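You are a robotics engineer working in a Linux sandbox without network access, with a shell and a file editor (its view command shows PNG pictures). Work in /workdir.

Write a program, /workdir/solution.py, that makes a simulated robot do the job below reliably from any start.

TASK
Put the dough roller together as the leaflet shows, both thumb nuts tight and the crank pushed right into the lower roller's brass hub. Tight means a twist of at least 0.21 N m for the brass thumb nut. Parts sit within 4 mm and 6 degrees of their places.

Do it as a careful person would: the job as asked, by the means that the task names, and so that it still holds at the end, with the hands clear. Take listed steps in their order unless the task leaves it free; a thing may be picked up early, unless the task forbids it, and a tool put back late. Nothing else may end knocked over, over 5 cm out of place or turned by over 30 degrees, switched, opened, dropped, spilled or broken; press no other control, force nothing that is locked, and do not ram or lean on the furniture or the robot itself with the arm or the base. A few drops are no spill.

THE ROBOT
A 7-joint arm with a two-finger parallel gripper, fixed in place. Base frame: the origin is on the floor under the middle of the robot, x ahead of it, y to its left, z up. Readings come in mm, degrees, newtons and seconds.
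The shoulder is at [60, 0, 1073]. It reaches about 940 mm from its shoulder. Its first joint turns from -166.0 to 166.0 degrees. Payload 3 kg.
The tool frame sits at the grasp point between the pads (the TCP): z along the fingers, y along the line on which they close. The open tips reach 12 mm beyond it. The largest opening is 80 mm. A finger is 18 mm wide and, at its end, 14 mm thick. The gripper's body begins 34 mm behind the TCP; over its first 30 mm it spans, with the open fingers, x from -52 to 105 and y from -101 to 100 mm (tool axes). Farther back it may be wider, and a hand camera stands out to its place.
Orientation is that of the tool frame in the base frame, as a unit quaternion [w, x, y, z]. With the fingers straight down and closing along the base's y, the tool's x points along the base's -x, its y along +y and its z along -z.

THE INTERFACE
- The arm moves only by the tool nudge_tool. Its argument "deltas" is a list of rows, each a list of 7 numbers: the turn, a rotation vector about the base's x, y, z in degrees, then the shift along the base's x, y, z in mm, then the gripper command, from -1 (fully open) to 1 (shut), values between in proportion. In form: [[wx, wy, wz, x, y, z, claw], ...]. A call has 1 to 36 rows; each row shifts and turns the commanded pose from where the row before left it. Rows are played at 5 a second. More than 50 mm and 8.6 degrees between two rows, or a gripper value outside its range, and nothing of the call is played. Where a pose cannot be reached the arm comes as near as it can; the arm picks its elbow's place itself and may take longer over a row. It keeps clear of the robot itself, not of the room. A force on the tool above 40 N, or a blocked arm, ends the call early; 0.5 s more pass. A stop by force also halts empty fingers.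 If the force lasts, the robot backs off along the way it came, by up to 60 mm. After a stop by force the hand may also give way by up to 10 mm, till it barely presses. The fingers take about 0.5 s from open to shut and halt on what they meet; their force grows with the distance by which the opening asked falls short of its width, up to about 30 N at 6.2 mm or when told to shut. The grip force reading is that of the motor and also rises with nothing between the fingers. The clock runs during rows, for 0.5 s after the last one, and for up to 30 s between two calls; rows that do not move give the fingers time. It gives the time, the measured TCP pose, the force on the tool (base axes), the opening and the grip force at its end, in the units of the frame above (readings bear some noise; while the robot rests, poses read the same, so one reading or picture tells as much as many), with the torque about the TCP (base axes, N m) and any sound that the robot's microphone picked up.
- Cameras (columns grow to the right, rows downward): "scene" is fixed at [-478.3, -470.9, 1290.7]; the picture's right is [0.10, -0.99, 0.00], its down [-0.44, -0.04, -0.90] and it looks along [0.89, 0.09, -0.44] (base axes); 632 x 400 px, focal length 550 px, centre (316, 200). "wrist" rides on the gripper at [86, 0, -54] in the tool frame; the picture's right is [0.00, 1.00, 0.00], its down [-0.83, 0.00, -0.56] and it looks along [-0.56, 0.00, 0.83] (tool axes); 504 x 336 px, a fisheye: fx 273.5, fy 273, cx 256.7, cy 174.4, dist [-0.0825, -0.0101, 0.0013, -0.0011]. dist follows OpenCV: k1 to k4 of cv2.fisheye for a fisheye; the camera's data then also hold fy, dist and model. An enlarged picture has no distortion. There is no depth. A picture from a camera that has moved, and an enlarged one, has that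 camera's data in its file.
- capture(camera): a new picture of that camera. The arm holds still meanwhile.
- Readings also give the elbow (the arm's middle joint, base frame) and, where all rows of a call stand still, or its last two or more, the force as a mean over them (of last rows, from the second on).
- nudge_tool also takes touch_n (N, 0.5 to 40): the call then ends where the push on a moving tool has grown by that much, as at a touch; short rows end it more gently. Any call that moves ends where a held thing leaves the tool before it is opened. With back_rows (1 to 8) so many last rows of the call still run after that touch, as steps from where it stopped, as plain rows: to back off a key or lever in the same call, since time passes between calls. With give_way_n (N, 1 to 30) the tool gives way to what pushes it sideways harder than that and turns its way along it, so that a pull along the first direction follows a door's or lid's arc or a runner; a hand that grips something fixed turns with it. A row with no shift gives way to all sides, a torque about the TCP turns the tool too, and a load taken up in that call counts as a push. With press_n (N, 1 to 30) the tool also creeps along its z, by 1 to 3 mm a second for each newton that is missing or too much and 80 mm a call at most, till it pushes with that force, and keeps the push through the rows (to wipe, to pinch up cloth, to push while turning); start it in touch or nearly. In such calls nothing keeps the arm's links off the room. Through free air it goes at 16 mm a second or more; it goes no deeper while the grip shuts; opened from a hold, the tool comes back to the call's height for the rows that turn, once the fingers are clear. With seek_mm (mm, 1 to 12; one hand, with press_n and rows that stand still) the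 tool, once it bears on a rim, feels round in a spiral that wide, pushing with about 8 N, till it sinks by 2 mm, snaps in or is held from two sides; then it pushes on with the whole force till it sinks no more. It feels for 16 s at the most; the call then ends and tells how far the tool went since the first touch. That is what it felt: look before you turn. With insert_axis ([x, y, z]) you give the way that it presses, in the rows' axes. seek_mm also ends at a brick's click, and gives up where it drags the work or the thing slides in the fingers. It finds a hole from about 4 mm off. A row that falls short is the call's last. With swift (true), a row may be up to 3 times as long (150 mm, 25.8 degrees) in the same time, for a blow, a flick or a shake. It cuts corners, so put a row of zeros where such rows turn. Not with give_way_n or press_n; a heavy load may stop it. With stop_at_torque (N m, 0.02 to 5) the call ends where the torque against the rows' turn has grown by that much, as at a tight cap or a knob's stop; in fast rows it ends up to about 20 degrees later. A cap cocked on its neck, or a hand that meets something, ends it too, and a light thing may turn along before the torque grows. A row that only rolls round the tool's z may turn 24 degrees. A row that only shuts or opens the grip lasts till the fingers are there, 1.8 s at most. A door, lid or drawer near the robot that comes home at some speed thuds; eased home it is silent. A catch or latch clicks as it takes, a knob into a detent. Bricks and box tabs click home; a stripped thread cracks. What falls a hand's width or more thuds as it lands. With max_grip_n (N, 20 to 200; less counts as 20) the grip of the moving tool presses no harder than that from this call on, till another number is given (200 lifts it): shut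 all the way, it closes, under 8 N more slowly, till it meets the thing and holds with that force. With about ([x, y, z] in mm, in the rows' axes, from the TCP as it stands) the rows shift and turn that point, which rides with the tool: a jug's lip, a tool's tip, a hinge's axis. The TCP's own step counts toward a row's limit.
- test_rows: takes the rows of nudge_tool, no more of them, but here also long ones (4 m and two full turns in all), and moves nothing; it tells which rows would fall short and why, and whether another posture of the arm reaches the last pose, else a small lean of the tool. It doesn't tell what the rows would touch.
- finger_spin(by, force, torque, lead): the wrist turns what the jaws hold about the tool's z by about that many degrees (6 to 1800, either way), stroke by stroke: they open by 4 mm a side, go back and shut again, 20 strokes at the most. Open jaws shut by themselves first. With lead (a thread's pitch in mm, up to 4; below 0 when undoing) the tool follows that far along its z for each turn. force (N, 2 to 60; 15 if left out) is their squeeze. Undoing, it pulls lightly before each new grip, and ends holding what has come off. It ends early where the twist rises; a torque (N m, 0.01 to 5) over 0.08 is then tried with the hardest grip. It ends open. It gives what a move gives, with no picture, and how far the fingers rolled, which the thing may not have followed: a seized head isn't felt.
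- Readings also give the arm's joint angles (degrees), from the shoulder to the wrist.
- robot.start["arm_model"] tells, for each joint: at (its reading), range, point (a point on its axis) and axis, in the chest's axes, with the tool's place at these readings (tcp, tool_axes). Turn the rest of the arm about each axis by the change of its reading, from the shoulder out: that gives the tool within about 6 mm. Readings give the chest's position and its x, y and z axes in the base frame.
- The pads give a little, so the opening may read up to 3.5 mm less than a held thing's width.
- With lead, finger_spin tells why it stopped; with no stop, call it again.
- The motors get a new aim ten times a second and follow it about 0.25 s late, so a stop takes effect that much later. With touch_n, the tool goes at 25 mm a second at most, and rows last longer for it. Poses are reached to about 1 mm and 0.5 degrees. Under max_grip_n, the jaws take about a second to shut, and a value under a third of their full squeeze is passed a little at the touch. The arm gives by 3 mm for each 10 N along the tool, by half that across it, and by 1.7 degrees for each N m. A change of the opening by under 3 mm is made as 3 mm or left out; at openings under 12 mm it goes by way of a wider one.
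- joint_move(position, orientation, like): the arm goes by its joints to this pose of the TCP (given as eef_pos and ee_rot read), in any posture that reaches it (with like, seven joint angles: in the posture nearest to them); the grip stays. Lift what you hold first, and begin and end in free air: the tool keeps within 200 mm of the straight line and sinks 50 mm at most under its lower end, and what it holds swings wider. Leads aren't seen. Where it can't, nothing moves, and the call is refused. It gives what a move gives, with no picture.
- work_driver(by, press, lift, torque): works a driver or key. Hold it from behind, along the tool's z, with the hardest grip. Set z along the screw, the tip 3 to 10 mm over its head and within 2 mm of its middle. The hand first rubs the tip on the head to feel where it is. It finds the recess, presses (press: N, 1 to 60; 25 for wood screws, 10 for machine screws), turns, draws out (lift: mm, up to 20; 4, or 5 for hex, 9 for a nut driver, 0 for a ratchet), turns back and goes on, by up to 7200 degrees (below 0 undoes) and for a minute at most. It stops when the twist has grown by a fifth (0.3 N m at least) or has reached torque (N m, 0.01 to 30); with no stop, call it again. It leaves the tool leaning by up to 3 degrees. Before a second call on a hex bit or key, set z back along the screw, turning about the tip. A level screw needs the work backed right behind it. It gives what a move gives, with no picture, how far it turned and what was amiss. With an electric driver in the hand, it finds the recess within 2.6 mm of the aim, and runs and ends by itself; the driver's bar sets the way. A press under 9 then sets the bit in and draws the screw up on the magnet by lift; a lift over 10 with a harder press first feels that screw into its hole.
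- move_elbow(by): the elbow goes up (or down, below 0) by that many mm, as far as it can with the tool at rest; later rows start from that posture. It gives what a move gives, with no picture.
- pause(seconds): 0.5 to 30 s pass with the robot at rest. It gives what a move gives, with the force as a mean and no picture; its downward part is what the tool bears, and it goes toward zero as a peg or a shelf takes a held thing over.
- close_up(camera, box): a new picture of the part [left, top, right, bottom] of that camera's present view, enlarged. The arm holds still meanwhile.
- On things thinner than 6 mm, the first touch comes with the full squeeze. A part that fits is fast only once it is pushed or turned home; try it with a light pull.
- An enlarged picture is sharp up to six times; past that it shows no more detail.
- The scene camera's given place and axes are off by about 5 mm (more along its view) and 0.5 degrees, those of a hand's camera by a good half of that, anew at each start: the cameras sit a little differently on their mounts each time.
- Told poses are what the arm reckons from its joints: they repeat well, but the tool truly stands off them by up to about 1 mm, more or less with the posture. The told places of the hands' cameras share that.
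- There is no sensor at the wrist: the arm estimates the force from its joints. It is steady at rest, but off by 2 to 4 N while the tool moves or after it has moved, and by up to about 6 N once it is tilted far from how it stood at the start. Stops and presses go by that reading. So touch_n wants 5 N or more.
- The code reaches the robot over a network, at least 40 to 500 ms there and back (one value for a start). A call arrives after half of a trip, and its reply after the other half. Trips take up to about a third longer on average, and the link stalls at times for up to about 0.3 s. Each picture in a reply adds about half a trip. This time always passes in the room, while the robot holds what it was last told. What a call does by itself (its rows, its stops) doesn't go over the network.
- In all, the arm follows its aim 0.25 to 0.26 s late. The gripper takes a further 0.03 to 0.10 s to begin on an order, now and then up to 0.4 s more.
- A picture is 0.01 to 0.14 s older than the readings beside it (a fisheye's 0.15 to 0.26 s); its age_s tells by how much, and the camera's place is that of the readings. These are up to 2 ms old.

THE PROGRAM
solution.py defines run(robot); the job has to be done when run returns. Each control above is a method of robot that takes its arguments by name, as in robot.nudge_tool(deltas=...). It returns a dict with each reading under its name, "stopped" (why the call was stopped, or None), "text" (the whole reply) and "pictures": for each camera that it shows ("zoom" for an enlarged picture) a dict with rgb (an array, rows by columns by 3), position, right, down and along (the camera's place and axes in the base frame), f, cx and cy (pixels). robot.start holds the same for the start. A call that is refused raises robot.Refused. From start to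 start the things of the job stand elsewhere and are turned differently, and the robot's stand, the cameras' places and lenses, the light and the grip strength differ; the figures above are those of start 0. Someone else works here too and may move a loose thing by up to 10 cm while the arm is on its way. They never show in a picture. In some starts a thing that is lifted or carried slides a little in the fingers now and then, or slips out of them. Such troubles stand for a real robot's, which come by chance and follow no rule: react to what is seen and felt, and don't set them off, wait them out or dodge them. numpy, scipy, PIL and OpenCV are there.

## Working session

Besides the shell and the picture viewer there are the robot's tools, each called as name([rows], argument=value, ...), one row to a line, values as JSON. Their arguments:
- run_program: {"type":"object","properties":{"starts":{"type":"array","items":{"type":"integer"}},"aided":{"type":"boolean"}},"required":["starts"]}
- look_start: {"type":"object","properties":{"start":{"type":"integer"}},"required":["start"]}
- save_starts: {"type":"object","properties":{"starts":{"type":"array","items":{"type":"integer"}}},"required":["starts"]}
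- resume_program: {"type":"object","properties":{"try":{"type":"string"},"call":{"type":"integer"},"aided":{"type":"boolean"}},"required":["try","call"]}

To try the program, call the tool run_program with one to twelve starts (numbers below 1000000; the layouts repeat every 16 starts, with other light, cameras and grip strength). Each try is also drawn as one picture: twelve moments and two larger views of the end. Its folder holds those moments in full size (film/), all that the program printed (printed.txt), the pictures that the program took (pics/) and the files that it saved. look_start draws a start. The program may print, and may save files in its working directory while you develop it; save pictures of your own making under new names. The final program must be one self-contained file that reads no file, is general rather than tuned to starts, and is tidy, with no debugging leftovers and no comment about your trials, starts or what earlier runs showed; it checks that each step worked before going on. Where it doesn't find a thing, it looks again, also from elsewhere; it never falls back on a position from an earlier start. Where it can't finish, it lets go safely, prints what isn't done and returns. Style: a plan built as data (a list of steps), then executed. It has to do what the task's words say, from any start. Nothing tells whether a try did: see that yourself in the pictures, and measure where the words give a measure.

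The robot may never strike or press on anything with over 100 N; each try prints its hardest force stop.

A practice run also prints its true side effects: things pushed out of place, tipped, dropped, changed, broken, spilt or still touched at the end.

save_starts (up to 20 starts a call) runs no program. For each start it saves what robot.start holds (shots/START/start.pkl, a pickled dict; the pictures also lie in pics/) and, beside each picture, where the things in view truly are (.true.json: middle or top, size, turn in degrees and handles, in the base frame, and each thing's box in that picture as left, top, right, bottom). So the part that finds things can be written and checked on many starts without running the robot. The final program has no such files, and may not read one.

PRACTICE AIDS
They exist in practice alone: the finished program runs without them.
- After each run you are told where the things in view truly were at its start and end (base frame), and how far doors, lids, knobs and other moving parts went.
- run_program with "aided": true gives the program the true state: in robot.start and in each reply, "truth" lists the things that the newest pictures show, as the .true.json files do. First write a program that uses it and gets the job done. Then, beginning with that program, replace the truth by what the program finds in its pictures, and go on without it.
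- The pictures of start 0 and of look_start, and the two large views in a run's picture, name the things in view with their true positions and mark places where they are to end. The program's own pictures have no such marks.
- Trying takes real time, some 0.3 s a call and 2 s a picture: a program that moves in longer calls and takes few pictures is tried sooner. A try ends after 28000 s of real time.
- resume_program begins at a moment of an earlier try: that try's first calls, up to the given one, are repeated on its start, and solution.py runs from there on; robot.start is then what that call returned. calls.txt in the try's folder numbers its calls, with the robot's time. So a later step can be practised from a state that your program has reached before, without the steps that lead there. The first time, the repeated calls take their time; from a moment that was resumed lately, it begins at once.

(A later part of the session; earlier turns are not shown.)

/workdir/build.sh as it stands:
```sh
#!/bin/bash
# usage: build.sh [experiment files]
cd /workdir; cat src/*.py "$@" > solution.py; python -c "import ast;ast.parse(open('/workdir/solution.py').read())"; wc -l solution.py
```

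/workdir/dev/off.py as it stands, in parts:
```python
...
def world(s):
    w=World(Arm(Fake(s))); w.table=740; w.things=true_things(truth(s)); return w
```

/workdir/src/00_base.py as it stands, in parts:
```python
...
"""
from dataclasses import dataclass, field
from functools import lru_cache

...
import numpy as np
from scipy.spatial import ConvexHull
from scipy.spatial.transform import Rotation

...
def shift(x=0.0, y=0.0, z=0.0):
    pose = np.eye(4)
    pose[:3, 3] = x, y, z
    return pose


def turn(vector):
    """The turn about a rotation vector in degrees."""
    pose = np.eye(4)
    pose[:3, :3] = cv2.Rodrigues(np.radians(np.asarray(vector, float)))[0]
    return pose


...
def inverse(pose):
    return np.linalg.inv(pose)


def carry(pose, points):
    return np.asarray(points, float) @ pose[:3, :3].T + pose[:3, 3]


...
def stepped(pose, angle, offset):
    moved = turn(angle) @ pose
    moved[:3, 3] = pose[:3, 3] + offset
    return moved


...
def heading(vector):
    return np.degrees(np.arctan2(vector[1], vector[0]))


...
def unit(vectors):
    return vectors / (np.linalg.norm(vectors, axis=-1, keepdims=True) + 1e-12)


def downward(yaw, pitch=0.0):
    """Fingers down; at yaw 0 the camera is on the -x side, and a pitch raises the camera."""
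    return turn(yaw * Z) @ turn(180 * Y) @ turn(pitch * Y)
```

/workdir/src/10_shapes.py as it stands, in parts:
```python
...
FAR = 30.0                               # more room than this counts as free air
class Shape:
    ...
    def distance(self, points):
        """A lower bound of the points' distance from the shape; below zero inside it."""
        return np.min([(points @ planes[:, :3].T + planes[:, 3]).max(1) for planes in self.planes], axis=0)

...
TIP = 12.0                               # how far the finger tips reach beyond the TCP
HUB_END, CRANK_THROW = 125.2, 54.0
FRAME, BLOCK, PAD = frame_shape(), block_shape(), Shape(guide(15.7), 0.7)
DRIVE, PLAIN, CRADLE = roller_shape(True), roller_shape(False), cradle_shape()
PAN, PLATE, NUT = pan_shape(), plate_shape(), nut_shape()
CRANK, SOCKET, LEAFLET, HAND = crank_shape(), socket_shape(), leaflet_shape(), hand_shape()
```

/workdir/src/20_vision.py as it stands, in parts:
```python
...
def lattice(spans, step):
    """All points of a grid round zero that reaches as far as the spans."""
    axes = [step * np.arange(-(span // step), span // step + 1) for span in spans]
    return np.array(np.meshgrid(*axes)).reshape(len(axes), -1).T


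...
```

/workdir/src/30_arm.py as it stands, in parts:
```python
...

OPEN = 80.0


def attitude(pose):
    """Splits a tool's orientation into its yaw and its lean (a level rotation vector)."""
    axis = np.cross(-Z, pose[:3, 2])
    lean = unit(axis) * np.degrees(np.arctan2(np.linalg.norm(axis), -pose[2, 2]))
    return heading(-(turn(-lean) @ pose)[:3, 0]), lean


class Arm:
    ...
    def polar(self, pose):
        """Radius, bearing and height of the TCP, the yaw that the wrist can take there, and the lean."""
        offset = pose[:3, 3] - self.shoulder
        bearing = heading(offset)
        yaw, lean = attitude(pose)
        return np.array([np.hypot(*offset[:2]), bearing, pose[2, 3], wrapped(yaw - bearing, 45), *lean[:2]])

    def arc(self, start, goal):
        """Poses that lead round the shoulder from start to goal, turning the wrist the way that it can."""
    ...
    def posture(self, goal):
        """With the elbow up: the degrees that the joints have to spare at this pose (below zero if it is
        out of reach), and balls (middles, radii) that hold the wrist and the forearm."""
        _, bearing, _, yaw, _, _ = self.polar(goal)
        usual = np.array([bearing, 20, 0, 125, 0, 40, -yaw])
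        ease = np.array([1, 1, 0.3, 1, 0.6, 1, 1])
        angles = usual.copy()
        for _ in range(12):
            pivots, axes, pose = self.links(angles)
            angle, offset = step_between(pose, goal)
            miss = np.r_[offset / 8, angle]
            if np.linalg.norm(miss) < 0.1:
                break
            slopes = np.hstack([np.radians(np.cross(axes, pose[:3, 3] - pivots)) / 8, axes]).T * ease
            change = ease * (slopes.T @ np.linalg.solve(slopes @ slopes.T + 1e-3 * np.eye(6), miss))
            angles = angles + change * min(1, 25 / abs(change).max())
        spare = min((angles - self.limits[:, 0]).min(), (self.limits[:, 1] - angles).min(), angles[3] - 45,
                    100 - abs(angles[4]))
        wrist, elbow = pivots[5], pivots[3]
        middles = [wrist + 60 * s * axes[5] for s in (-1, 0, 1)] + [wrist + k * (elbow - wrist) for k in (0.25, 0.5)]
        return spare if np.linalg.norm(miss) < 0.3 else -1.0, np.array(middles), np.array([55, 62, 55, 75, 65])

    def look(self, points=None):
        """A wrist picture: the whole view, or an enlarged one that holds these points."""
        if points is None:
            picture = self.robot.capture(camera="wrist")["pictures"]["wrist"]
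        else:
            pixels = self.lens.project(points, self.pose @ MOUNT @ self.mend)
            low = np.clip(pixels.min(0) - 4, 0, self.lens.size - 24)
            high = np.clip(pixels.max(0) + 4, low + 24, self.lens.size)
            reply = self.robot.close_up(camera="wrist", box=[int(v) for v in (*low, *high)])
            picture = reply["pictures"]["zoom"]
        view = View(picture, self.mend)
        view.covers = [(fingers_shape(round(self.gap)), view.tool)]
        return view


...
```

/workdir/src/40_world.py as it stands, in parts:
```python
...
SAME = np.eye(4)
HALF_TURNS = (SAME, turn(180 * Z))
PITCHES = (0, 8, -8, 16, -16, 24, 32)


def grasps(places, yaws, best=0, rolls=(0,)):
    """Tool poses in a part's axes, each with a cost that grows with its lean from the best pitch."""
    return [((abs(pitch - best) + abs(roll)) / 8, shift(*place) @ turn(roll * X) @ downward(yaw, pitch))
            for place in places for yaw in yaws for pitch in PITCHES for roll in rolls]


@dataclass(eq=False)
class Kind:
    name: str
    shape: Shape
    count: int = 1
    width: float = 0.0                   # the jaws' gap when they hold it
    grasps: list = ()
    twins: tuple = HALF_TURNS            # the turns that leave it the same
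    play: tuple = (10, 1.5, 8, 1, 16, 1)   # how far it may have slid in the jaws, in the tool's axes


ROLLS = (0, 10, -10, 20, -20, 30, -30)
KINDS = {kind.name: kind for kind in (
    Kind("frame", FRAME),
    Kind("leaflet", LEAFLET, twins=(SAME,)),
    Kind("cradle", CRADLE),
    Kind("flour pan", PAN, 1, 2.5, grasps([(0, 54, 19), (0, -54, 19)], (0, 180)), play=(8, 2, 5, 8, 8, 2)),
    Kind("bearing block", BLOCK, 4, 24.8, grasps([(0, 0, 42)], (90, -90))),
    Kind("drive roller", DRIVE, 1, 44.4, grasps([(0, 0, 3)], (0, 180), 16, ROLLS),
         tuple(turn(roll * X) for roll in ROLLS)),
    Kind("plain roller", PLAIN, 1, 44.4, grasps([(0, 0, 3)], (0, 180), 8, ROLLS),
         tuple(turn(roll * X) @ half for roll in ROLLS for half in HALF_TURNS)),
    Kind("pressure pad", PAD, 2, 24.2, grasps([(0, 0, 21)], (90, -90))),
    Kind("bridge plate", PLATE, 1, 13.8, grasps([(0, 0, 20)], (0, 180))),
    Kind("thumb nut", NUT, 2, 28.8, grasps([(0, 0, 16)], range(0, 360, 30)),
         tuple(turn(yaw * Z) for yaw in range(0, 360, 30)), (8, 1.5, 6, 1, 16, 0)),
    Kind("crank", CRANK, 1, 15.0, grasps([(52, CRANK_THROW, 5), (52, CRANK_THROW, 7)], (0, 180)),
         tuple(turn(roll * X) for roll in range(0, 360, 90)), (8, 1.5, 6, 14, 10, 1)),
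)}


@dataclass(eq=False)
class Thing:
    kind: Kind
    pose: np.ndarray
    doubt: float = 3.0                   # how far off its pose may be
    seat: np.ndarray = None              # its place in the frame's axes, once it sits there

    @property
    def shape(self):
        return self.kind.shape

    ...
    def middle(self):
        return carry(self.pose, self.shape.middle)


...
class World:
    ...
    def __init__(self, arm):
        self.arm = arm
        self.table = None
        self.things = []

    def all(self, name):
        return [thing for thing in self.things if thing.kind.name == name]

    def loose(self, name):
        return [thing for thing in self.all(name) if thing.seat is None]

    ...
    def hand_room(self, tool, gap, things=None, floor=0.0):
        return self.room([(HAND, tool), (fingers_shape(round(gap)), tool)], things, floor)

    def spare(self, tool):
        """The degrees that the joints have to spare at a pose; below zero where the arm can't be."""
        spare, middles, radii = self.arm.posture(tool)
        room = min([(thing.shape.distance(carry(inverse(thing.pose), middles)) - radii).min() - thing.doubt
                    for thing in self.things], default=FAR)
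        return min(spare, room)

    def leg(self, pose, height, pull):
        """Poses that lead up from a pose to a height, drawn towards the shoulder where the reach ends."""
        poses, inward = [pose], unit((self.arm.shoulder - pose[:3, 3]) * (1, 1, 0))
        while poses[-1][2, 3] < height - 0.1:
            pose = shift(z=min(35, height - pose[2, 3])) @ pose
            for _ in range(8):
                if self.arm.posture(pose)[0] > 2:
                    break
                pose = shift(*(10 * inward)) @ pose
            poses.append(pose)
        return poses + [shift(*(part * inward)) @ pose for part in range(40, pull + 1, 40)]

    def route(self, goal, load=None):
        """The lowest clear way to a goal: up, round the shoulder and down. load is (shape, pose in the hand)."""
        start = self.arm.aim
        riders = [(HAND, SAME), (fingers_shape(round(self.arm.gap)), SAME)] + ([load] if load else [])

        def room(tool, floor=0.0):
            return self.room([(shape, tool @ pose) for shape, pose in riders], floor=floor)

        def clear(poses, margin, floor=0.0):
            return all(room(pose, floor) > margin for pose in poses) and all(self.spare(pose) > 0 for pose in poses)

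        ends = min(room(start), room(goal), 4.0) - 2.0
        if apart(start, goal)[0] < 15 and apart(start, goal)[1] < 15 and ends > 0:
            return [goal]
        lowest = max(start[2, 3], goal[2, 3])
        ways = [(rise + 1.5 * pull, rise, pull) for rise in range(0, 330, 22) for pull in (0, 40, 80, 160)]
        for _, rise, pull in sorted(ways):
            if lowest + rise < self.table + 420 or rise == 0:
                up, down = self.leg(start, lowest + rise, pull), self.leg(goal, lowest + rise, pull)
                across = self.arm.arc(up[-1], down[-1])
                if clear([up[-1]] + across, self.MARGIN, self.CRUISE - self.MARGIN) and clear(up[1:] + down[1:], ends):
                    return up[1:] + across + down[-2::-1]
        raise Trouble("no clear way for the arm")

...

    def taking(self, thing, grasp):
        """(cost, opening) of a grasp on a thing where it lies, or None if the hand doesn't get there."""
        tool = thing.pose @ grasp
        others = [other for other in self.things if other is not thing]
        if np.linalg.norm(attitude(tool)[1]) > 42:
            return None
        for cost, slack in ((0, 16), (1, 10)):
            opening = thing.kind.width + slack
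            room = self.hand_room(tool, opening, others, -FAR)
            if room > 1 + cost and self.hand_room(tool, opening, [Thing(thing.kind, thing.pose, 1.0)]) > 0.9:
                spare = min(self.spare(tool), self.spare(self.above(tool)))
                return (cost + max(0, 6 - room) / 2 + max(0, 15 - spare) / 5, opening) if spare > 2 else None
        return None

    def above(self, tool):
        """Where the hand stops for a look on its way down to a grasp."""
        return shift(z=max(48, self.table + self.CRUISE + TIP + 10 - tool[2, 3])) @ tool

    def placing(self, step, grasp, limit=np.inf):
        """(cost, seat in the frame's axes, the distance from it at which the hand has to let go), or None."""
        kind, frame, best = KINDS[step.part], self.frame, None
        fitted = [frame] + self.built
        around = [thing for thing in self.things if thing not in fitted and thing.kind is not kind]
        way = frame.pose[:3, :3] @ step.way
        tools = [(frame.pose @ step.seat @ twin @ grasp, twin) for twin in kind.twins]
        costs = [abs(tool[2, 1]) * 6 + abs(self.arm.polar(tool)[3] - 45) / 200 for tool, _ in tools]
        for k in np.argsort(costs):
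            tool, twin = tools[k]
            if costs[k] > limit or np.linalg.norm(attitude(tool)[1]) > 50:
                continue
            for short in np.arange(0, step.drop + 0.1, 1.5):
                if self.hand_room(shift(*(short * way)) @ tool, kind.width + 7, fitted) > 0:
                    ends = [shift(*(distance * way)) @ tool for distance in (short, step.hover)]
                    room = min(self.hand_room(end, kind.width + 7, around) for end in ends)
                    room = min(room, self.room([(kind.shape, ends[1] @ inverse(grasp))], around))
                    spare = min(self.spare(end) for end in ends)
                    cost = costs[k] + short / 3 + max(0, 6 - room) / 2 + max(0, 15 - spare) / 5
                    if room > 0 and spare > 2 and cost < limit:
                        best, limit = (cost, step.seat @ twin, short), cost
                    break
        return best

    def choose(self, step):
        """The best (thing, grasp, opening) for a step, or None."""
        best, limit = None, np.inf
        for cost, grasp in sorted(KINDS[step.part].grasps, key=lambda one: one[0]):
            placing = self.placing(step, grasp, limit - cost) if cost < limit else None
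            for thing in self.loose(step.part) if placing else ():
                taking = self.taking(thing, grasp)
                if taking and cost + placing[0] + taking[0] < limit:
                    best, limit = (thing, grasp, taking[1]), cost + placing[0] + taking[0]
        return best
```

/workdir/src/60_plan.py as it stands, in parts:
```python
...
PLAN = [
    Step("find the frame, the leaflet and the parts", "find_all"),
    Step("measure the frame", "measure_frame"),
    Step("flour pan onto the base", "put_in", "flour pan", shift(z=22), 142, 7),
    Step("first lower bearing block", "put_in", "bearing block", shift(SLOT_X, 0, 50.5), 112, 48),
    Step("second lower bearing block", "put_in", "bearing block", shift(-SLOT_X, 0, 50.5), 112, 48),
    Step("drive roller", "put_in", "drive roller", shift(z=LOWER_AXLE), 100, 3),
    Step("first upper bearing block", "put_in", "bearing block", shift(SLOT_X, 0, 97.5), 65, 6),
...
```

View /tmp/a.png

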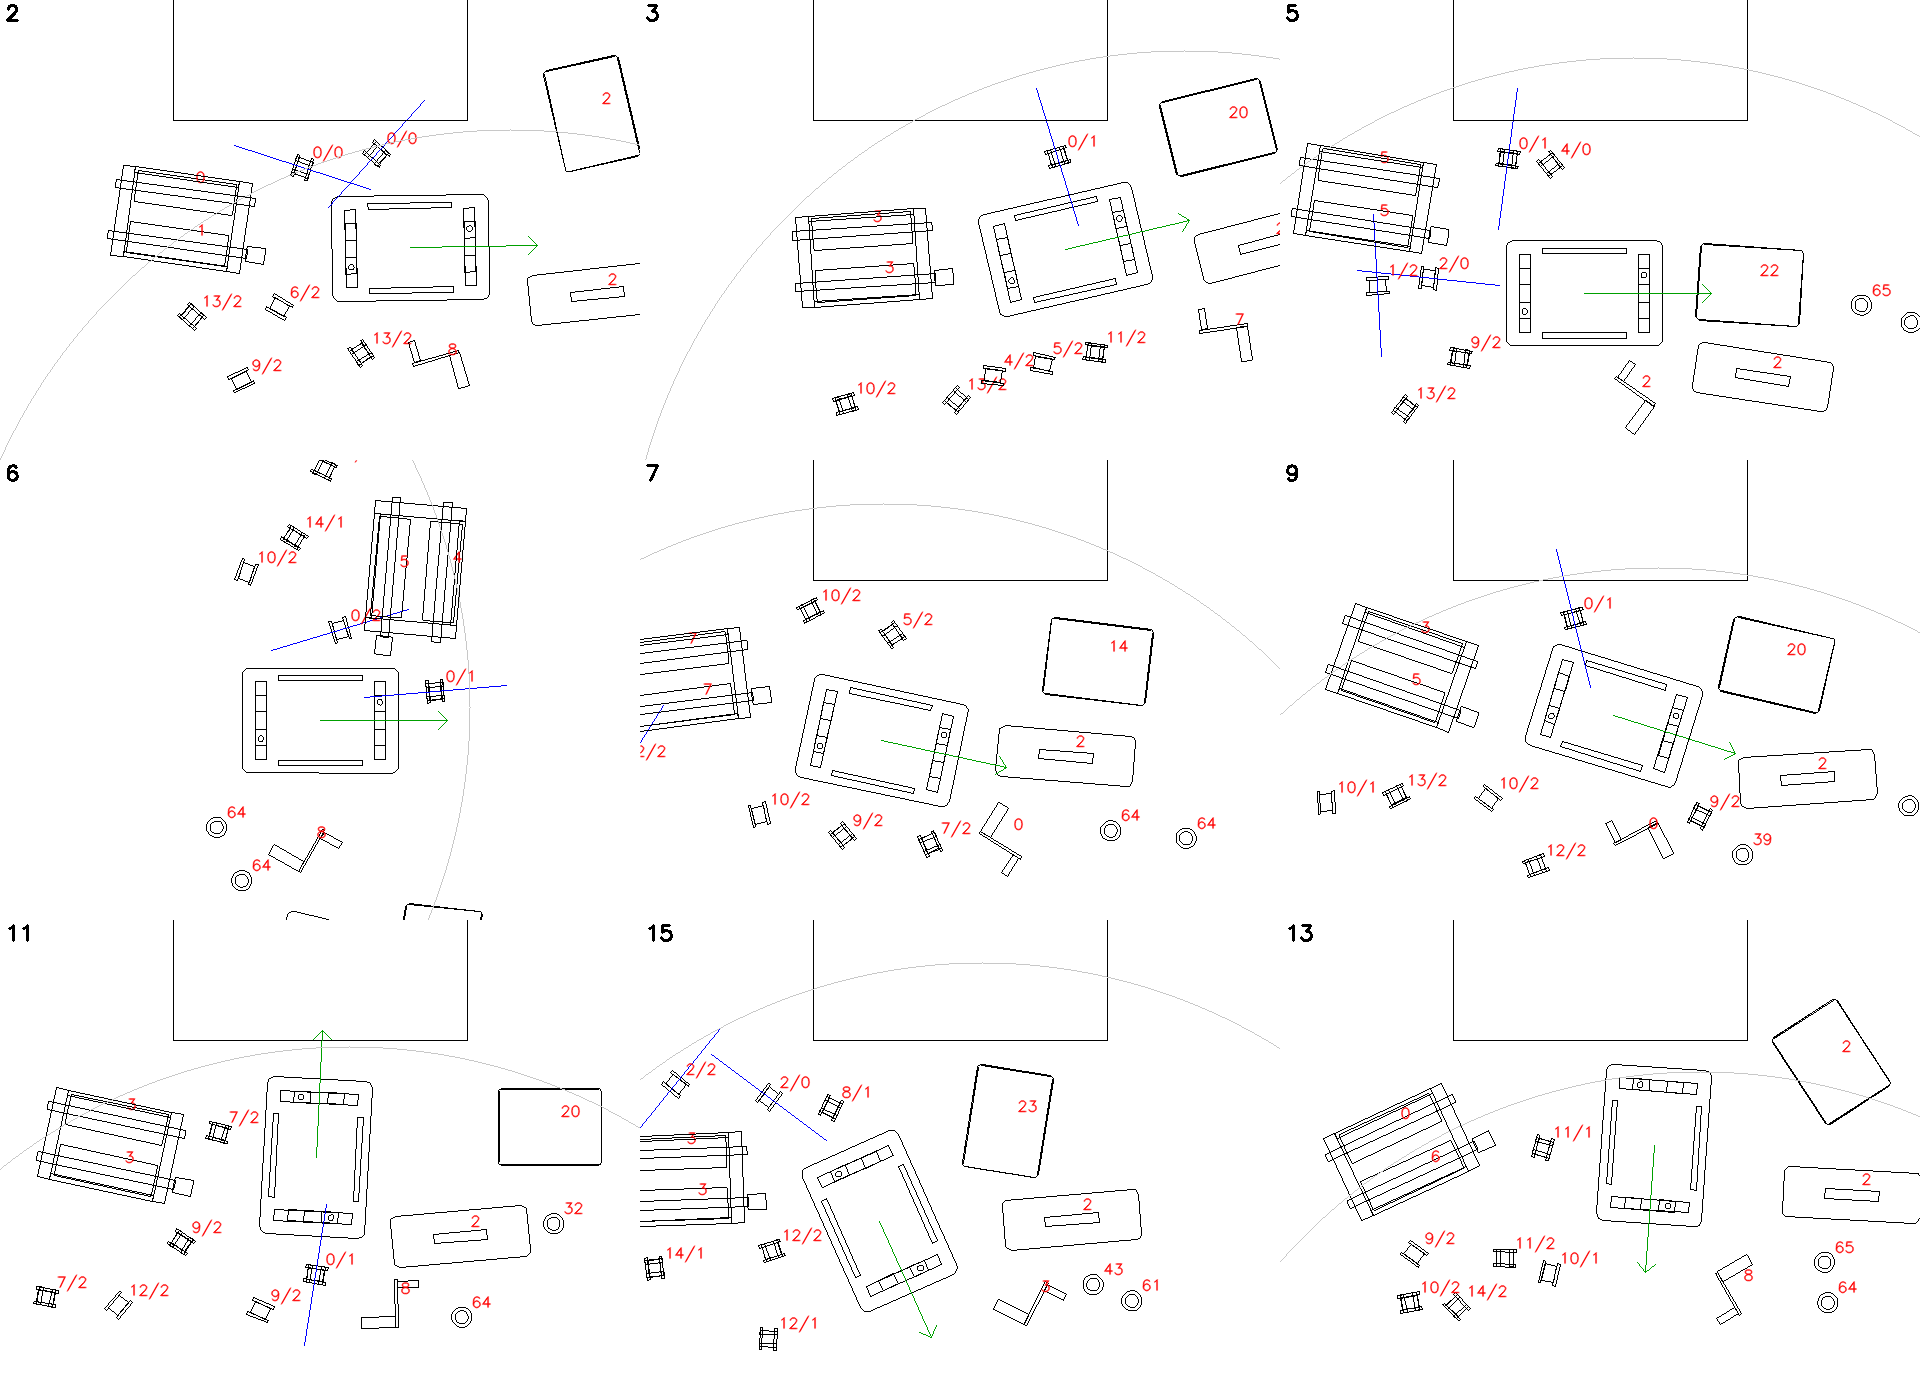

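```bash
cd /workdir/dev && cat > t_diag.py <<'E'
from off import *
def diag(w,t,gs,opening):
    for name,g in gs:
        tool=t.pose@g
        rooms=[(w.hand_room(tool,opening,[o],-FAR)+o.doubt,o.kind.name) for o in w.things if o is not t]
        sp=w.arm.posture(tool)[0]; r=min(rooms)
        if r[0]>-6 and sp>-0.5: print('   ',name,'room %.0f %s'%r,'own %.1f'%w.hand_room(tool,opening,[Thing(t.kind,t.pose,0)]),'joints %.0f above %.0f arm %.0f'%(sp,w.arm.posture(w.above(tool))[0],w.spare(tool)))
w=world(2); print(w.arm.shoulder)
for t in w.all('bearing block'):
    r=np.linalg.norm((t.middle-w.arm.shoulder)[:2])
    if r>750:
        print('block',r)
        diag(w,t,[((y,p),shift(z=44)@downward(y,p)) for y in (0,90,180,270) for p in (-32,-24,-16,-8,0,8,16,24,32,44,56)],35)
for n in ('drive roller','plain roller'):
    t=w.all(n)[0]; print(n,np.linalg.norm((t.middle-w.arm.shoulder)[:2]))
    diag(w,t,[((y,p,r),shift(z=3)@turn(r*X)@downward(y,p)) for y in (0,180) for p in (0,16,) for r in (-30,-20,-10,0,10,20,30)],55)
w=world(7); t=w.all('crank')[0]; print('crank')
diag(w,t,[((x,y,p),shift(x,54,7)@downward(y,p)) for x in (45,70) for y in (0,180) for p in (-24,-8,0,8,24)]+[(('arm',y,p),shift(32,27,7)@downward(y,p)) for y in (90,270) for p in (0,)]+[(('shank',y,p),shift(14,0,7)@downward(y,p)) for y in (0,180) for p in (0,)],26)
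E
python t_diag.py
```

```text
[  60.     0.1 1073. ]
block 802.4453937807856
    (0, 16) room 8 leaflet own 1.7 joints 1 above 0 arm -12
    (0, 24) room 6 frame own 2.3 joints 10 above 9 arm -22
    (90, -16) room -5 frame own 5.0 joints 19 above 22 arm -16
    (90, -8) room 9 frame own 5.0 joints 10 above 12 arm -3
    (180, -24) room 6 frame own 2.3 joints 21 above 24 arm -22
    (180, -16) room 8 leaflet own 1.7 joints 16 above 19 arm -12
    (180, -8) room 6 leaflet own 1.6 joints 7 above 10 arm -2
    (270, 8) room 9 frame own 5.0 joints 9 above 12 arm -3
    (270, 16) room -5 frame own 5.0 joints 19 above 22 arm -16
block 788.2361384762817
    (0, -32) room -4 frame own 2.6 joints 27 above 30 arm -41
    (0, -24) room 11 frame own 2.3 joints 25 above 27 arm -34
    (0, -16) room 13 leaflet own 1.7 joints 21 above 23 arm -18
    (0, -8) room 9 leaflet own 1.6 joints 14 above 17 arm -1
    (0, 0) room 5 leaflet own 1.6 joints 5 above 8 arm 5
    (90, -8) room -3 frame own 5.0 joints 18 above 21 arm -2
    (90, 0) room -1 leaflet own 5.0 joints 5 above 8 arm 5
    (180, 0) room 5 leaflet own 1.6 joints 5 above 8 arm 5
    (180, 8) room 9 leaflet own 1.6 joints 14 above 17 arm -1
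    (180, 16) room 13 leaflet own 1.7 joints 21 above 23 arm -18
    (180, 24) room 11 frame own 2.3 joints 25 above 27 arm -34
    (180, 32) room -4 frame own 2.6 joints 27 above 30 arm -41
drive roller 785.3456264565126
    (180, 0, 10) room 1 bearing block own 4.5 joints 15 above 18 arm 15
    (180, 0, 20) room -4 cradle own 4.0 joints 23 above 27 arm 23
plain roller 847.7809917661518
crank
    (45, 0, -8) room 4 frame own 1.1 joints 12 above 9 arm 12
    (45, 0, 0) room -4 frame own 1.3 joints 16 above 13 arm 16
    (45, 0, 8) room -5 frame own -0.3 joints 20 above 18 arm 20
    (45, 0, 24) room -5 frame own -2.1 joints 31 above 29 arm 27
    (45, 180, -24) room -5 frame own -2.1 joints 31 above 29 arm 27
    (45, 180, -8) room -5 frame own -0.3 joints 20 above 18 arm 20
    (45, 180, 0) room -4 frame own 1.3 joints 16 above 13 arm 16
    (45, 180, 8) room 4 frame own 1.1 joints 12 above 9 arm 12
    (70, 0, -8) room -5 frame own 1.8 joints 16 above 13 arm 16
    (70, 0, 0) room -5 frame own 3.0 joints 20 above 17 arm 20
    (70, 0, 8) room -5 frame own 1.8 joints 25 above 22 arm 21
    (70, 0, 24) room -4 frame own 0.2 joints 36 above 34 arm 28
    (70, 180, -24) room -5 bridge plate own 0.2 joints 32 above 33 arm 28
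    (70, 180, -8) room -5 frame own 1.8 joints 25 above 22 arm 21
    (70, 180, 0) room -5 frame own 3.0 joints 20 above 17 arm 20
    (70, 180, 8) room -5 frame own 1.8 joints 16 above 13 arm 16
    ('arm', 90, 0) room 27 bearing block own 3.0 joints 13 above 10 arm 13
    ('arm', 270, 0) room 17 bearing block own 3.0 joints 13 above 10 arm 13
    ('shank', 0, 0) room 6 bearing block own 3.0 joints 10 above 7 arm 10
    ('shank', 180, 0) room 6 bearing block own 3.0 joints 10 above 7 arm 10
```

```bash
cd /workdir && python - <<'E'
s=open('src/00_base.py').read()
s=s.replace("from dataclasses import dataclass, field\n","from bisect import bisect_left\nfrom dataclasses import dataclass, replace\n")
s=s.replace("from scipy.spatial import ConvexHull\n","from scipy.spatial import ConvexHull, Delaunay\n")
open('src/00_base.py','w').write(s)
s=open('src/30_arm.py').read()
a=s.index("        wrist, elbow = pivots[5]"); b=s.index("    def look(")
s=s[:a]+'''        middles = [pivots[5] + along * (pivots[3] - pivots[5]) + aside * axes[5]
                   for along in (0, 0.15, 0.3, 0.5) for aside in (-80, -40, 0, 40, 80)]
        return spare if np.linalg.norm(miss) < 0.3 else -1.0, np.array(middles)

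'''+s[b:]
s=s.replace("out of reach), and balls (middles, radii) that hold the wrist and the forearm.","out of reach), and the middles of balls that hold the wrist and the forearm.")
s=s.replace("OPEN = 80.0\n","OPEN = 80.0\nARM_RADIUS = 52.0\n")
open('src/30_arm.py','w').write(s)

s=open('src/40_world.py').read()
a=s.index("def grasps("); b=s.index("@dataclass(eq=False)\nclass Thing")
s=s[:a]+'''@dataclass
class Grasp:
    cost: float
    pose: np.ndarray                     # of the tool, in the part's axes
    width: float                         # the jaws' gap when they hold


def grasps(width, places, yaws, best=0, rolls=(0,), cost=0):
    """Grasps from above, each with a cost that grows with its lean from the best pitch."""
    return [Grasp(cost + (abs(pitch - best) + abs(roll)) / 8, shift(*place) @ turn(roll * X) @ downward(yaw, pitch), width)
            for place in places for yaw in yaws for pitch in PITCHES for roll in rolls]


@dataclass(eq=False)
class Kind:
    name: str
    shape: Shape
    count: int = 1
    grasps: list = ()
    twins: tuple = HALF_TURNS            # the turns that leave it the same
    play: tuple = (10, 1.5, 8, 1, 16, 1)   # how far it may have slid in the jaws, in the tool's axes
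    rests: tuple = (SAME,)               # how it can be put down on the table


ROLLS = (0, 10, -10, 20, -20, 30, -30)
ALONG, ACROSS, ROUND = (0, 180), (90, -90), range(0, 360, 30)
KINDS = {kind.name: kind for kind in (
    Kind("frame", FRAME),
    Kind("leaflet", LEAFLET, twins=(SAME,)),
    Kind("cradle", CRADLE),
    Kind("flour pan", PAN, 1, grasps(2.5, [(0, 54, 19), (0, -54, 19)], ALONG)
         + grasps(2.5, [(73, 0, 19), (-73, 0, 19)], ACROSS, cost=2), play=(8, 2, 5, 8, 8, 2)),
    Kind("bearing block", BLOCK, 4, grasps(24.8, [(0, 0, 42)], ACROSS) + grasps(23.7, [(0, 0, 47)], ALONG, cost=2)),
    Kind("drive roller", DRIVE, 1, grasps(44.4, [(0, 0, 3)], ALONG, 16, ROLLS),
         tuple(turn(roll * X) for roll in ROLLS), rests=()),
    Kind("plain roller", PLAIN, 1, grasps(44.4, [(0, 0, 3)], ALONG, 8, ROLLS),
         tuple(turn(roll * X) @ half for roll in ROLLS for half in HALF_TURNS), rests=()),
    Kind("pressure pad", PAD, 2, grasps(24.2, [(0, 0, 21)], ACROSS)
         + grasps(31.5, [(9, 0, 16), (-9, 0, 16)], ALONG, cost=2)),
    Kind("bridge plate", PLATE, 1, grasps(13.8, [(0, 0, 21)], ALONG)),
    Kind("thumb nut", NUT, 2, grasps(28.8, [(0, 0, 16)], ROUND), tuple(turn(yaw * Z) for yaw in ROUND),
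         (8, 1.5, 6, 1, 16, 0)),
    Kind("crank", CRANK, 1, grasps(15.0, [(52, CRANK_THROW, 5), (52, CRANK_THROW, 7)], ALONG)
         + grasps(4.2, [(32.1, 27, 6)], ACROSS, cost=2),
         tuple(turn(roll * X) for roll in range(0, 360, 90)), (8, 1.5, 6, 14, 10, 1), (shift(z=8),)),
)}


'''+s[b:]
s=s.replace('''        spare, middles, radii = self.arm.posture(tool)
        room = min([(thing.shape.distance(carry(inverse(thing.pose), middles)) - radii).min() - thing.doubt
                    for thing in self.things], default=FAR)
        return min(spare, room)
''','''        spare, middles = self.arm.posture(tool)
        rooms = [thing.shape.distance(carry(inverse(thing.pose), middles)).min() - thing.doubt - ARM_RADIUS
                 for thing in self.things if thing.shape.radius > 100]
        return min([spare] + rooms)
''')
s=s.replace("        self.things = []\n","        self.things = []\n        self.ground = None               # corners of a piece of the table on which parts may be put down\n")
a=s.index("    def taking(")
s=s[:a]+'''    def above(self, tool):
        """Where the hand stops for a look on its way down to a grasp."""
        return shift(z=max(48, self.table + self.CRUISE + TIP + 10 - tool[2, 3])) @ tool

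    def taking(self, thing, grasp, without=None):
        """(cost, opening) of a grasp on a thing where it lies, or None if the hand doesn't get there."""
        tool = thing.pose @ grasp.pose
        others = [other for other in self.things if other not in (thing, without)]
        if np.linalg.norm(attitude(tool)[1]) > 50:
            return None
        for cost, slack in ((0, 16), (1, 10)):
            opening = grasp.width + slack
            room = self.hand_room(tool, opening, others, -FAR)
            if room > 1 + cost and self.hand_room(tool, opening, [replace(thing, doubt=1.0)]) > 0.9:
                spare = min(self.spare(tool), self.spare(self.above(tool)))
                return (cost + max(0, 6 - room) / 2 + max(0, 15 - spare) / 5, opening) if spare > 2 else None
        return None

    def placing(self, step, grasp, limit=np.inf):
        """(cost, seat in the frame's axes, the distance from it at which the hand has to let go), or None."""
        kind, frame, best, opening = KINDS[step.part], self.frame, None, grasp.width + 7
        fitted = [frame] + self.built
        around = [thing for thing in self.things if thing not in fitted and thing.kind is not kind]
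        way = frame.pose[:3, :3] @ step.way
        shorts = np.arange(0, step.drop + 0.1, 1.0)
        tools = [(frame.pose @ step.seat @ twin @ grasp.pose, twin) for twin in kind.twins]
        costs = [abs(tool[2, 1]) * 6 + abs(self.arm.polar(tool)[3] - 45) / 200 for tool, _ in tools]
        for k in np.argsort(costs):
            tool, twin = tools[k]
            if costs[k] > limit or np.linalg.norm(attitude(tool)[1]) > 50:
                continue
            first = bisect_left(shorts, True, key=lambda d: self.hand_room(shift(*(d * way)) @ tool, opening, fitted) > 0)
            if first < len(shorts):
                ends = [shift(*(distance * way)) @ tool for distance in (shorts[first], step.hover)]
                room = min(self.hand_room(end, opening, around) for end in ends)
                room = min(room, self.room([(kind.shape, ends[1] @ inverse(grasp.pose))], around))
                spare = min(self.spare(end) for end in ends)
                cost = costs[k] + shorts[first] / 2 + max(0, 6 - room) / 2 + max(0, 15 - spare) / 5
                if room > 0 and spare > 2 and cost < limit:
                    best, limit = (cost, step.seat @ twin, shorts[first]), cost
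        return best

    def choose(self, step):
        """The best (thing, grasp, opening) that leads straight to a step's seat, or None."""
        best, limit = None, np.inf
        for grasp in sorted(KINDS[step.part].grasps, key=lambda one: one.cost):
            takings = [(self.taking(thing, grasp), thing) for thing in self.loose(step.part) if grasp.cost < limit]
            takings = [(grasp.cost + taking[0], taking[1], thing) for taking, thing in takings if taking]
            if takings:
                cost, opening, thing = min(takings, key=lambda one: one[0])
                placing = self.placing(step, grasp, limit - cost)
                if placing:
                    best, limit = (thing, grasp, opening), cost + placing[0]
        return best

    def spot(self, kind, grasp):
        """A free pose on the table at which a part can be put down from this grasp and taken anew, or None."""
        places = lattice((450, 450), 25) + self.ground.mean(0)
        places = np.insert(places[Delaunay(self.ground).find_simplex(places) >= 0], 2, self.table, axis=1)
        free = np.min([thing.shape.distance(carry(inverse(thing.pose), places + 10 * Z)) for thing in self.things], 0)
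        radii = np.linalg.norm((places - self.arm.shoulder)[:, :2], axis=1)
        merit = np.minimum(free, 125) - abs(radii - 520) / 6 - np.linalg.norm(places - self.frame.middle, axis=1) / 20
        for rest in kind.rests:
            for place in places[np.argsort(-merit)[:12]]:
                things = [Thing(kind, shift(*place) @ turn(yaw * Z) @ rest) for yaw in ROUND]
                for thing in sorted(things, key=lambda one: abs(self.arm.polar(one.pose @ grasp.pose)[3] - 45)):
                    if self.room([(kind.shape, thing.pose)], floor=-FAR) > 20 and self.taking(thing, grasp) \\
                            and (rest is not kind.rests[0] or self.taking(thing, kind.grasps[0])):
                        return thing.pose
        return None

    def choose_aside(self, step):
        """(thing, grasp, opening) for moving a step's part to where it can be taken, or else what is in its way."""
        parts = self.loose(step.part)
        hindrances = (other for other in self.things for part in parts
                      if other.seat is None and other.kind.grasps and other is not part
                      and np.linalg.norm(other.middle - part.middle) < 200
                      and any(self.taking(part, grasp, other) for grasp in part.kind.grasps))
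        for things in (parts, hindrances):
            for thing in things:
                takings = [(self.taking(thing, grasp), grasp) for grasp in thing.kind.grasps if thing.kind.rests]
                takings = [(grasp.cost + taking[0], grasp, taking[1]) for taking, grasp in takings if taking]
                for _, grasp, opening in sorted(takings, key=lambda one: one[0])[:6]:
                    if self.spot(thing.kind, grasp) is not None:
                        return thing, grasp, opening
        return None
'''
open('src/40_world.py','w').write(s)
E
sed -i 's/shift(z=LOWER_AXLE), 100, 3)/shift(z=LOWER_AXLE), 100, 4)/' src/60_plan.py
cat >> dev/off.py <<'E'
_w=world
def world(s):
    w=_w(s)
    if not w.all('leaflet'):
        F=w.frame.pose; C=w.all('cradle')[0].pose
        yaw={6:-90,10:-90,14:-50}[s]
        w.things.append(Thing(KINDS['leaflet'],shift(*F[:3,3])@turn((heading(F[:3,0])+yaw)*Z)@shift(0,200,0),8))
    w.ground=np.array([t.middle[:2] for t in w.things if t.kind.grasps]); return w
E
cat > dev/t_plan.py <<'E'
from off import *
def carry_to(w,th,g,op,goal):
    arm=w.arm; tool=th.pose@g.pose; arm.gap=op
    try:
        r1=w.route(w.above(tool)); arm.aim=shift(z=30)@tool; arm.gap=g.width; w.things.remove(th)
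        r2=w.route(goal,(th.shape,inverse(g.pose))); arm.aim=shift(z=30)@goal
        info='z1 %.0f z2 %.0f'%(max(p[2,3] for p in r1),max(p[2,3] for p in r2))
    except Trouble as e: info='TROUBLE '+str(e); arm.aim=arm.home_pose
    if th not in w.things: w.things.append(th)
    return info
for s in map(int,sys.argv[1:]):
    w=world(s); arm=w.arm; t0=time.time(); print('start',s)
    if s in (11,): w.frame.pose=w.frame.pose@turn(180*Z)
    for step in PLAN:
        if not step.part: continue
        t=time.time()
        for _ in range(3):
            c=w.choose(step)
            if c: break
            a=w.choose_aside(step)
            if not a: break
            th,g,op=a; P=w.spot(th.kind,g); print('   aside',th.kind.name,'for',step.text,'cost',g.cost,w.taking(th,g),carry_to(w,th,g,op,w.above(P@g.pose)),'t %.1f'%(time.time()-t)); th.pose=P
        if not c: print('   NONE',step.text); continue
        th,g,op=c; pl=w.placing(step,g); tk=w.taking(th,g); t1=time.time(); tool=th.pose@g.pose
        info=carry_to(w,th,g,op,w.frame.pose@shift(*(step.hover*np.array(step.way)))@pl[1]@g.pose)
        if pl[0]+tk[0]>(21 if 'lower' in step.text else 5) or 'TROU' in info or time.time()-t>4 or len(sys.argv)==2:
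            print('   %-28s take %.1f open %.0f lean'%(step.text,tk[0],op),attitude(tool)[1],'place %.1f short %.1f'%(pl[0],pl[2]),info,'t %.1f %.1f'%(t1-t,time.time()-t1))
        th.seat=pl[1]; th.pose=w.frame.pose@pl[1]; th.doubt=.3
E
./build.sh && cd dev && (python t_plan.py 0 1 2 3 4 5 6 7 > /tmp/p1.txt & python t_plan.py 8 9 10 11 12 13 14 15 > /tmp/p2.txt; wait; cat /tmp/p1.txt /tmp/p2.txt)
```

```text
949 solution.py
start 0
start 1
start 2
   NONE flour pan onto the base
   aside bearing block for drive roller cost 1.0 (np.float64(2.0536115730368834), 40.8) z1 974 z2 962 t 1.5
   aside pressure pad for drive roller cost 0.0 (0.0, 40.2) z1 904 z2 930 t 3.0
   NONE drive roller
   aside bearing block for second upper bearing block cost 3.0 (np.float64(4.277309935396385), 39.7) z1 974 z2 989 t 0.7
   NONE plain roller
start 3
   aside bearing block for second upper bearing block cost 2.0 (0.0, 39.7) z1 974 z2 901 t 0.6
start 4
start 5
   aside bearing block for second upper bearing block cost 2.0 (0.0, 39.7) z1 974 z2 879 t 0.7
   second pressure pad          take 0.9 open 40 lean [-15.4  18.4   0. ] place 4.8 short 9.0 z1 954 z2 968 t 0.3 0.1
start 6
   NONE second upper bearing block
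   NONE plain roller
   aside pressure pad for second pressure pad cost 2.0 (np.float64(2.487077513751157), 47.5) z1 954 z2 842 t 1.1
   crank into the brass hub     take 0.0 open 31 lean [-2.6  7.6  0. ] place 0.2 short 0.0 TROUBLE no clear way for the arm t 0.1 3.8
start 7
   aside crank for crank into the brass hub cost 2.0 (np.float64(0.9978953451418591), 20.2) z1 975 z2 820 t 0.7
start 8
start 9
   aside bearing block for second upper bearing block cost 3.0 (0.0, 39.7) z1 974 z2 857 t 0.6
start 10
   second pressure pad          take 1.9 open 40 lean [-0.8 -8.   0. ] place 3.2 short 6.0 z1 954 z2 968 t 0.6 0.2
start 11
   aside bearing block for second upper bearing block cost 4.0 (np.float64(1.4653429773536701), 39.7) z1 974 z2 923 t 0.8
start 12
start 13
start 14
   crank into the brass hub     take 0.0 open 31 lean [-2.6 -7.6  0. ] place 0.6 short 0.0 TROUBLE no clear way for the arm t 0.1 4.4
start 15
   crank into the brass hub     take 2.4 open 31 lean [ 6.8 -4.2  0. ] place 2.6 short 0.0 TROUBLE no clear way for the arm t 0.3 7.2
```

```bash
cd /workdir/dev && cat > t_diag.py <<'E'
from off import *
def diag(w,t,gs,slack,lim=-8):
    for g in gs:
        tool=t.pose@g.pose; opening=g.width+slack
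        rooms=[(w.hand_room(tool,opening,[o],-FAR)+o.doubt,o.kind.name) for o in w.things if o is not t]
        sp=w.arm.posture(tool)[0]; r=min(rooms)
        if r[0]>lim and sp>-0.5: print('   ',g.cost,g.pose[:3,3],'yaw %.0f'%attitude(g.pose)[0],attitude(g.pose)[1],'room %.0f %s'%r,'own %.1f'%w.hand_room(tool,opening,[Thing(t.kind,t.pose,0)]),'joints %.0f above %.0f arm %.0f'%(sp,w.arm.posture(w.above(tool))[0],w.spare(tool)))
if __name__=='__main__':
  w=world(2)
  t=w.all('flour pan')[0]; print('pan'); diag(w,t,t.kind.grasps,10)
  for g in t.kind.grasps[:28]:
      if w.taking(t,g): print(g.cost, w.placing(PLAN[2],g))
  t=w.all('drive roller')[0]; print('drive'); diag(w,t,t.kind.grasps,10,-3)
  for s in (14,15):
    w=world(s); step=PLAN[-1]; w.things=[t for t in w.things if t.kind.name in('frame','leaflet','cradle','crank')]
    th,g,op=w.choose(step); pl=w.placing(step,g); goal=w.frame.pose@shift(step.hover)@pl[1]@g.pose
    a=shift(z=30)@th.pose@g.pose; print(w.arm.polar(a),w.arm.polar(goal))
    up=w.leg(a,1000,0); dn=w.leg(goal,1000,0); print([round(w.spare(p)) for p in up],[round(w.spare(p)) for p in w.arm.arc(up[-1],dn[-1])],[round(w.spare(p)) for p in dn], dn[-1][:3,3]-goal[:3,3])
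E
python t_diag.py
```

```text
pan
    1.0 [  0. -54.  19.] yaw -0 [ 0.  8. -0.] room 30 leaflet own 4.8 joints 2 above 8 arm 2
    2.0 [  0. -54.  19.] yaw -0 [ 0. 16. -0.] room 30 bridge plate own 3.8 joints 6 above 6 arm -9
    3.0 [  0. -54.  19.] yaw -0 [ 0. 24. -0.] room 30 bridge plate own 3.2 joints -0 above 1 arm -16
    1.0 [  0. -54.  19.] yaw 180 [ 0.  8. -0.] room 30 bridge plate own 4.8 joints 2 above 9 arm 2
    2.0 [  0. -54.  19.] yaw 180 [ 0. 16. -0.] room 30 bridge plate own 3.8 joints 16 above 21 arm -9
    2.0 [73.  0. 19.] yaw 90 [ 0. -0.  0.] room 30 bridge plate own 5.2 joints 18 above 22 arm 18
    3.0 [73.  0. 19.] yaw 90 [-8.  0.  0.] room 30 bridge plate own 4.8 joints 12 above 16 arm 12
    3.0 [73.  0. 19.] yaw 90 [ 8. -0.  0.] room 30 bridge plate own 4.8 joints 23 above 26 arm 19
    4.0 [73.  0. 19.] yaw 90 [-16.   0.   0.] room 30 bridge plate own 3.8 joints 3 above 8 arm 3
    4.0 [73.  0. 19.] yaw 90 [16. -0.  0.] room 30 bridge plate own 3.8 joints 26 above 30 arm 7
    2.0 [73.  0. 19.] yaw -90 [-0. -0.  0.] room 30 bridge plate own 5.2 joints 18 above 22 arm 18
    3.0 [73.  0. 19.] yaw -90 [ 8.  0. -0.] room 30 bridge plate own 4.8 joints 23 above 26 arm 19
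    3.0 [73.  0. 19.] yaw -90 [-8. -0.  0.] room 30 bridge plate own 4.8 joints 12 above 16 arm 12
    4.0 [73.  0. 19.] yaw -90 [16.  0. -0.] room 30 bridge plate own 3.8 joints 26 above 30 arm 7
    4.0 [73.  0. 19.] yaw -90 [-16.  -0.   0.] room 30 bridge plate own 3.8 joints 3 above 8 arm 3
    5.0 [73.  0. 19.] yaw -90 [24.  0. -0.] room 30 bridge plate own 3.2 joints 28 above 32 arm -1
    6.0 [73.  0. 19.] yaw -90 [32.  0. -0.] room 30 bridge plate own 2.8 joints 29 above 33 arm -13
drive
    1.0 [0. 0. 3.] yaw -0 [ 0. 24. -0.] room 3 plain roller own -0.8 joints 6 above 5 arm 6
    2.0 [0. 0. 3.] yaw -0 [ 0. 32. -0.] room -1 plain roller own -6.9 joints 18 above 17 arm 11
    3.25 [0. 0. 3.] yaw 180 [10.  0. -0.] room 1 bearing block own 4.0 joints 15 above 18 arm 15
    2.25 [0. 0. 3.] yaw 179 [ 9.9 -8.   0. ] room 0 cradle own 4.0 joints 1 above 5 arm 1
    3.0 [0. 0. 3.] yaw 180 [ 0.  8. -0.] room 5 cradle own 4.5 joints 12 above 16 arm 12
    4.25 [0. 0. 3.] yaw -179 [ 9.9  8.  -0. ] room -2 bearing block own 4.0 joints 23 above 26 arm 23
    4.0 [0. 0. 3.] yaw 180 [ 0. 16. -0.] room 5 cradle own 4.5 joints 20 above 23 arm 16
[501.4  37.  785.  -56.   -2.6  -7.6] [372.   74.7 836.3 124.3  -2.6   7.6]
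[36, 35, 34, 34, 35, 36, 37, 38] [37, 37, 36, 36, 36, 35, 35, 34, 34, 33, 33, 32, 32, 31, 31, 30, 29, 29, 28, 28, 27, 27, 26, 25, 25, 24, 23, 23, 22, 21] [16, 16, 16, 18, 20, 21] [  0.    0.  163.7]
[ 301.2  -13.9  785.  -108.1    6.8   -4.2] [285.4  -0.4 836.3  19.4  -2.6   7.6]
[9, 3, -15, -1, -1, -59, -18, -10] [-7, -8, -8, -8, -8, -8, -8, -8, -7, -7, -7, -6, -5, -5, -4, -3, -2, -1, 0, 1, 2, 3, 4, 5, 6, 7, 7, 8, 9, 10] [2, 2, 3, 5, 8, 10] [  0.    0.  163.7]
```

```bash
cd /workdir && grep -n -A6 "^at drive" runs/014_start1/log.txt | cut -c1-200; grep -n -A4 "^at plain" runs/014_start1/log.txt | cut -c1-200; grep -n "^drive" runs/014_start1/log.txt;  python - <<'E'
s=open('src/40_world.py').read()
s=s.replace("PITCHES = (0, 8, -8, 16, -16, 24, 32)","PITCHES = (0, 4, -4, 8, -8, 12, -12, 16, -16, 24, 32)")
s=s.replace('''grasps(44.4, [(0, 0, 3)], ALONG, 16, ROLLS),
         tuple(turn(roll * X) for roll in ROLLS), rests=()),''','''grasps(44.4, [(0, 0, 3)], ALONG, 16, ROLLS)
         + grasps(44.4, [(26, 0, 3)], ALONG, 4, ROLLS, cost=2),
         tuple(turn(roll * X) for roll in ROLLS), rests=(shift(z=22.5),)),''')
s=s.replace("for half in HALF_TURNS), rests=()),","for half in HALF_TURNS), rests=(shift(z=22.5),)),")
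s=s.replace(" for grasp in thing.kind.grasps if thing.kind.rests]"," for grasp in thing.kind.grasps]")
a=s.index("    def leg("); b=s.index("    def route(")
s=s[:a]+'''    def leg(self, pose, height, pull):
        """Poses that lead up from a pose to a height, eased towards a handier posture where a joint's range ends."""
        poses, inward = [pose], unit((self.arm.shoulder - pose[:3, 3]) * (1, 1, 0))
        while poses[-1][2, 3] < height - 0.1:
            pose = shift(z=min(35, height - pose[2, 3])) @ pose
            for _ in range(8):
                if self.arm.posture(pose)[0] > 2:
                    break
                radius, _, _, yaw, _, _ = self.arm.polar(pose)
                pose = stepped(pose, -3 * int((yaw - 45) / 130) * Z, 10 * np.sign(radius - 500) * inward)
            poses.append(pose)
        return poses + [shift(*(part * inward)) @ pose for part in range(40, pull + 1, 40)]

'''+s[b:]
s=s.replace('''                spare = min(self.spare(end) for end in ends)
''','''                room = min([room] + [self.hand_room(shift(z=z) @ ends[1], opening, fitted) - 2 for z in (0, 30, 60)])
                spare = min(self.spare(end) for end in ends)
''')
open('src/40_world.py','w').write(s)
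E
./build.sh && cd dev && (python t_plan.py 2 7 14 5 > /tmp/p1.txt & python t_plan.py  15 6 13 11 > /tmp/p2.txt; wait; cat /tmp/p1.txt /tmp/p2.txt)
```

```text
42:at drive t 140.6 p [220.9, 590.2, 770.9] F [1.5, -0.3, 0.8] T [-0.06, 0.08, 0.21] gap 56.8 0.0 J [ 81  42  -5 102 -10  47 -38] 
43-shut t 141.9 p [221.1, 589.9, 770.8] F [1.8, -0.7, 2.5] T [-0.06, 0.31, 0.12] gap 44.5 36.5 J [ 82  42  -5 103 -11  46 -38] 
44-lifted t 144.9 p [220.7, 589.4, 800.4] F [-1.1, -0.2, -4.6] T [0.07, -0.17, -0.11] gap 44.5 35.6 J [ 81  38  -4 104 -11  49 -38] 
45-hand change [-0.61  0.2   0.21 -0.02  0.06 -0.01] 0.82 179
46-hand change [-0.02  0.12 -0.15  0.02 -0.24 -0.06] 0.89 184
47-frame change [ 0.2   0.78  0.03  0.01 -0.01 -0.02] 0.71 295
48- above [-0.4   0.24 13.95 -0.01  0.27  0.02]
81:at plain t 238.7 p [282.5, 633.2, 770.0] F [-0.4, -0.4, 1.2] T [0.01, -0.04, -0.04] gap 56.8 0.0 J [ 76  47  -5  94   0  42 -51] 
82-shut t 240.1 p [282.3, 633.0, 770.0] F [0.0, 0.0, 1.3] T [0.18, 0.13, -0.1] gap 44.2 35.4 J [ 76  47  -5  94   0  42 -51] 
83-lifted t 242.8 p [282.3, 633.1, 799.3] F [-0.6, 0.2, -3.8] T [0.12, -0.09, -0.17] gap 44.2 36.1 J [ 76  44  -5  95  -1  45 -51] 
84-hand change [-0.33 -0.17  1.13  0.02  0.42 -0.05] 0.72 275
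85-hand change [ 0.13  0.02 -0.17 -0.   -0.43  0.02] 0.74 275
41:drive [221.18 590.98 767.42   0.     0.   -56.45] 0.9 384
952 solution.py
start 2
   NONE flour pan onto the base
   aside bearing block for second upper bearing block cost 3.0 (np.float64(4.277309935396385), 39.7) z1 974 z2 989 t 1.0
start 7
   aside crank for crank into the brass hub cost 2.0 (np.float64(0.9978953451418591), 20.2) z1 975 z2 820 t 1.0
start 14
start 5
   aside bearing block for second upper bearing block cost 2.0 (0.0, 39.7) z1 974 z2 879 t 0.7
   second pressure pad          take 0.9 open 40 lean [-15.4  18.4   0. ] place 4.8 short 9.0 z1 954 z2 968 t 0.4 0.1
start 15
   crank into the brass hub     take 2.4 open 31 lean [ 6.8 -4.2  0. ] place 2.6 short 0.0 z1 975 z2 968 t 0.5 0.6
start 6
   NONE second upper bearing block
   NONE plain roller
   aside pressure pad for second pressure pad cost 2.0 (np.float64(2.487077513751157), 47.5) z1 954 z2 842 t 1.4
   aside crank for crank into the brass hub cost 1.0 (0.0, 31.0) z1 975 z2 952 t 1.1
   aside crank for crank into the brass hub cost 0.0 (0.0, 31.0) z1 850 z2 974 t 2.1
   aside crank for crank into the brass hub cost 0.5 (np.float64(1.8791941890292392), 31.0) z1 850 z2 974 t 3.4
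   NONE crank into the brass hub
start 13
start 11
   aside bearing block for second upper bearing block cost 4.0 (np.float64(1.4653429773536701), 39.7) z1 974 z2 923 t 1.0
```

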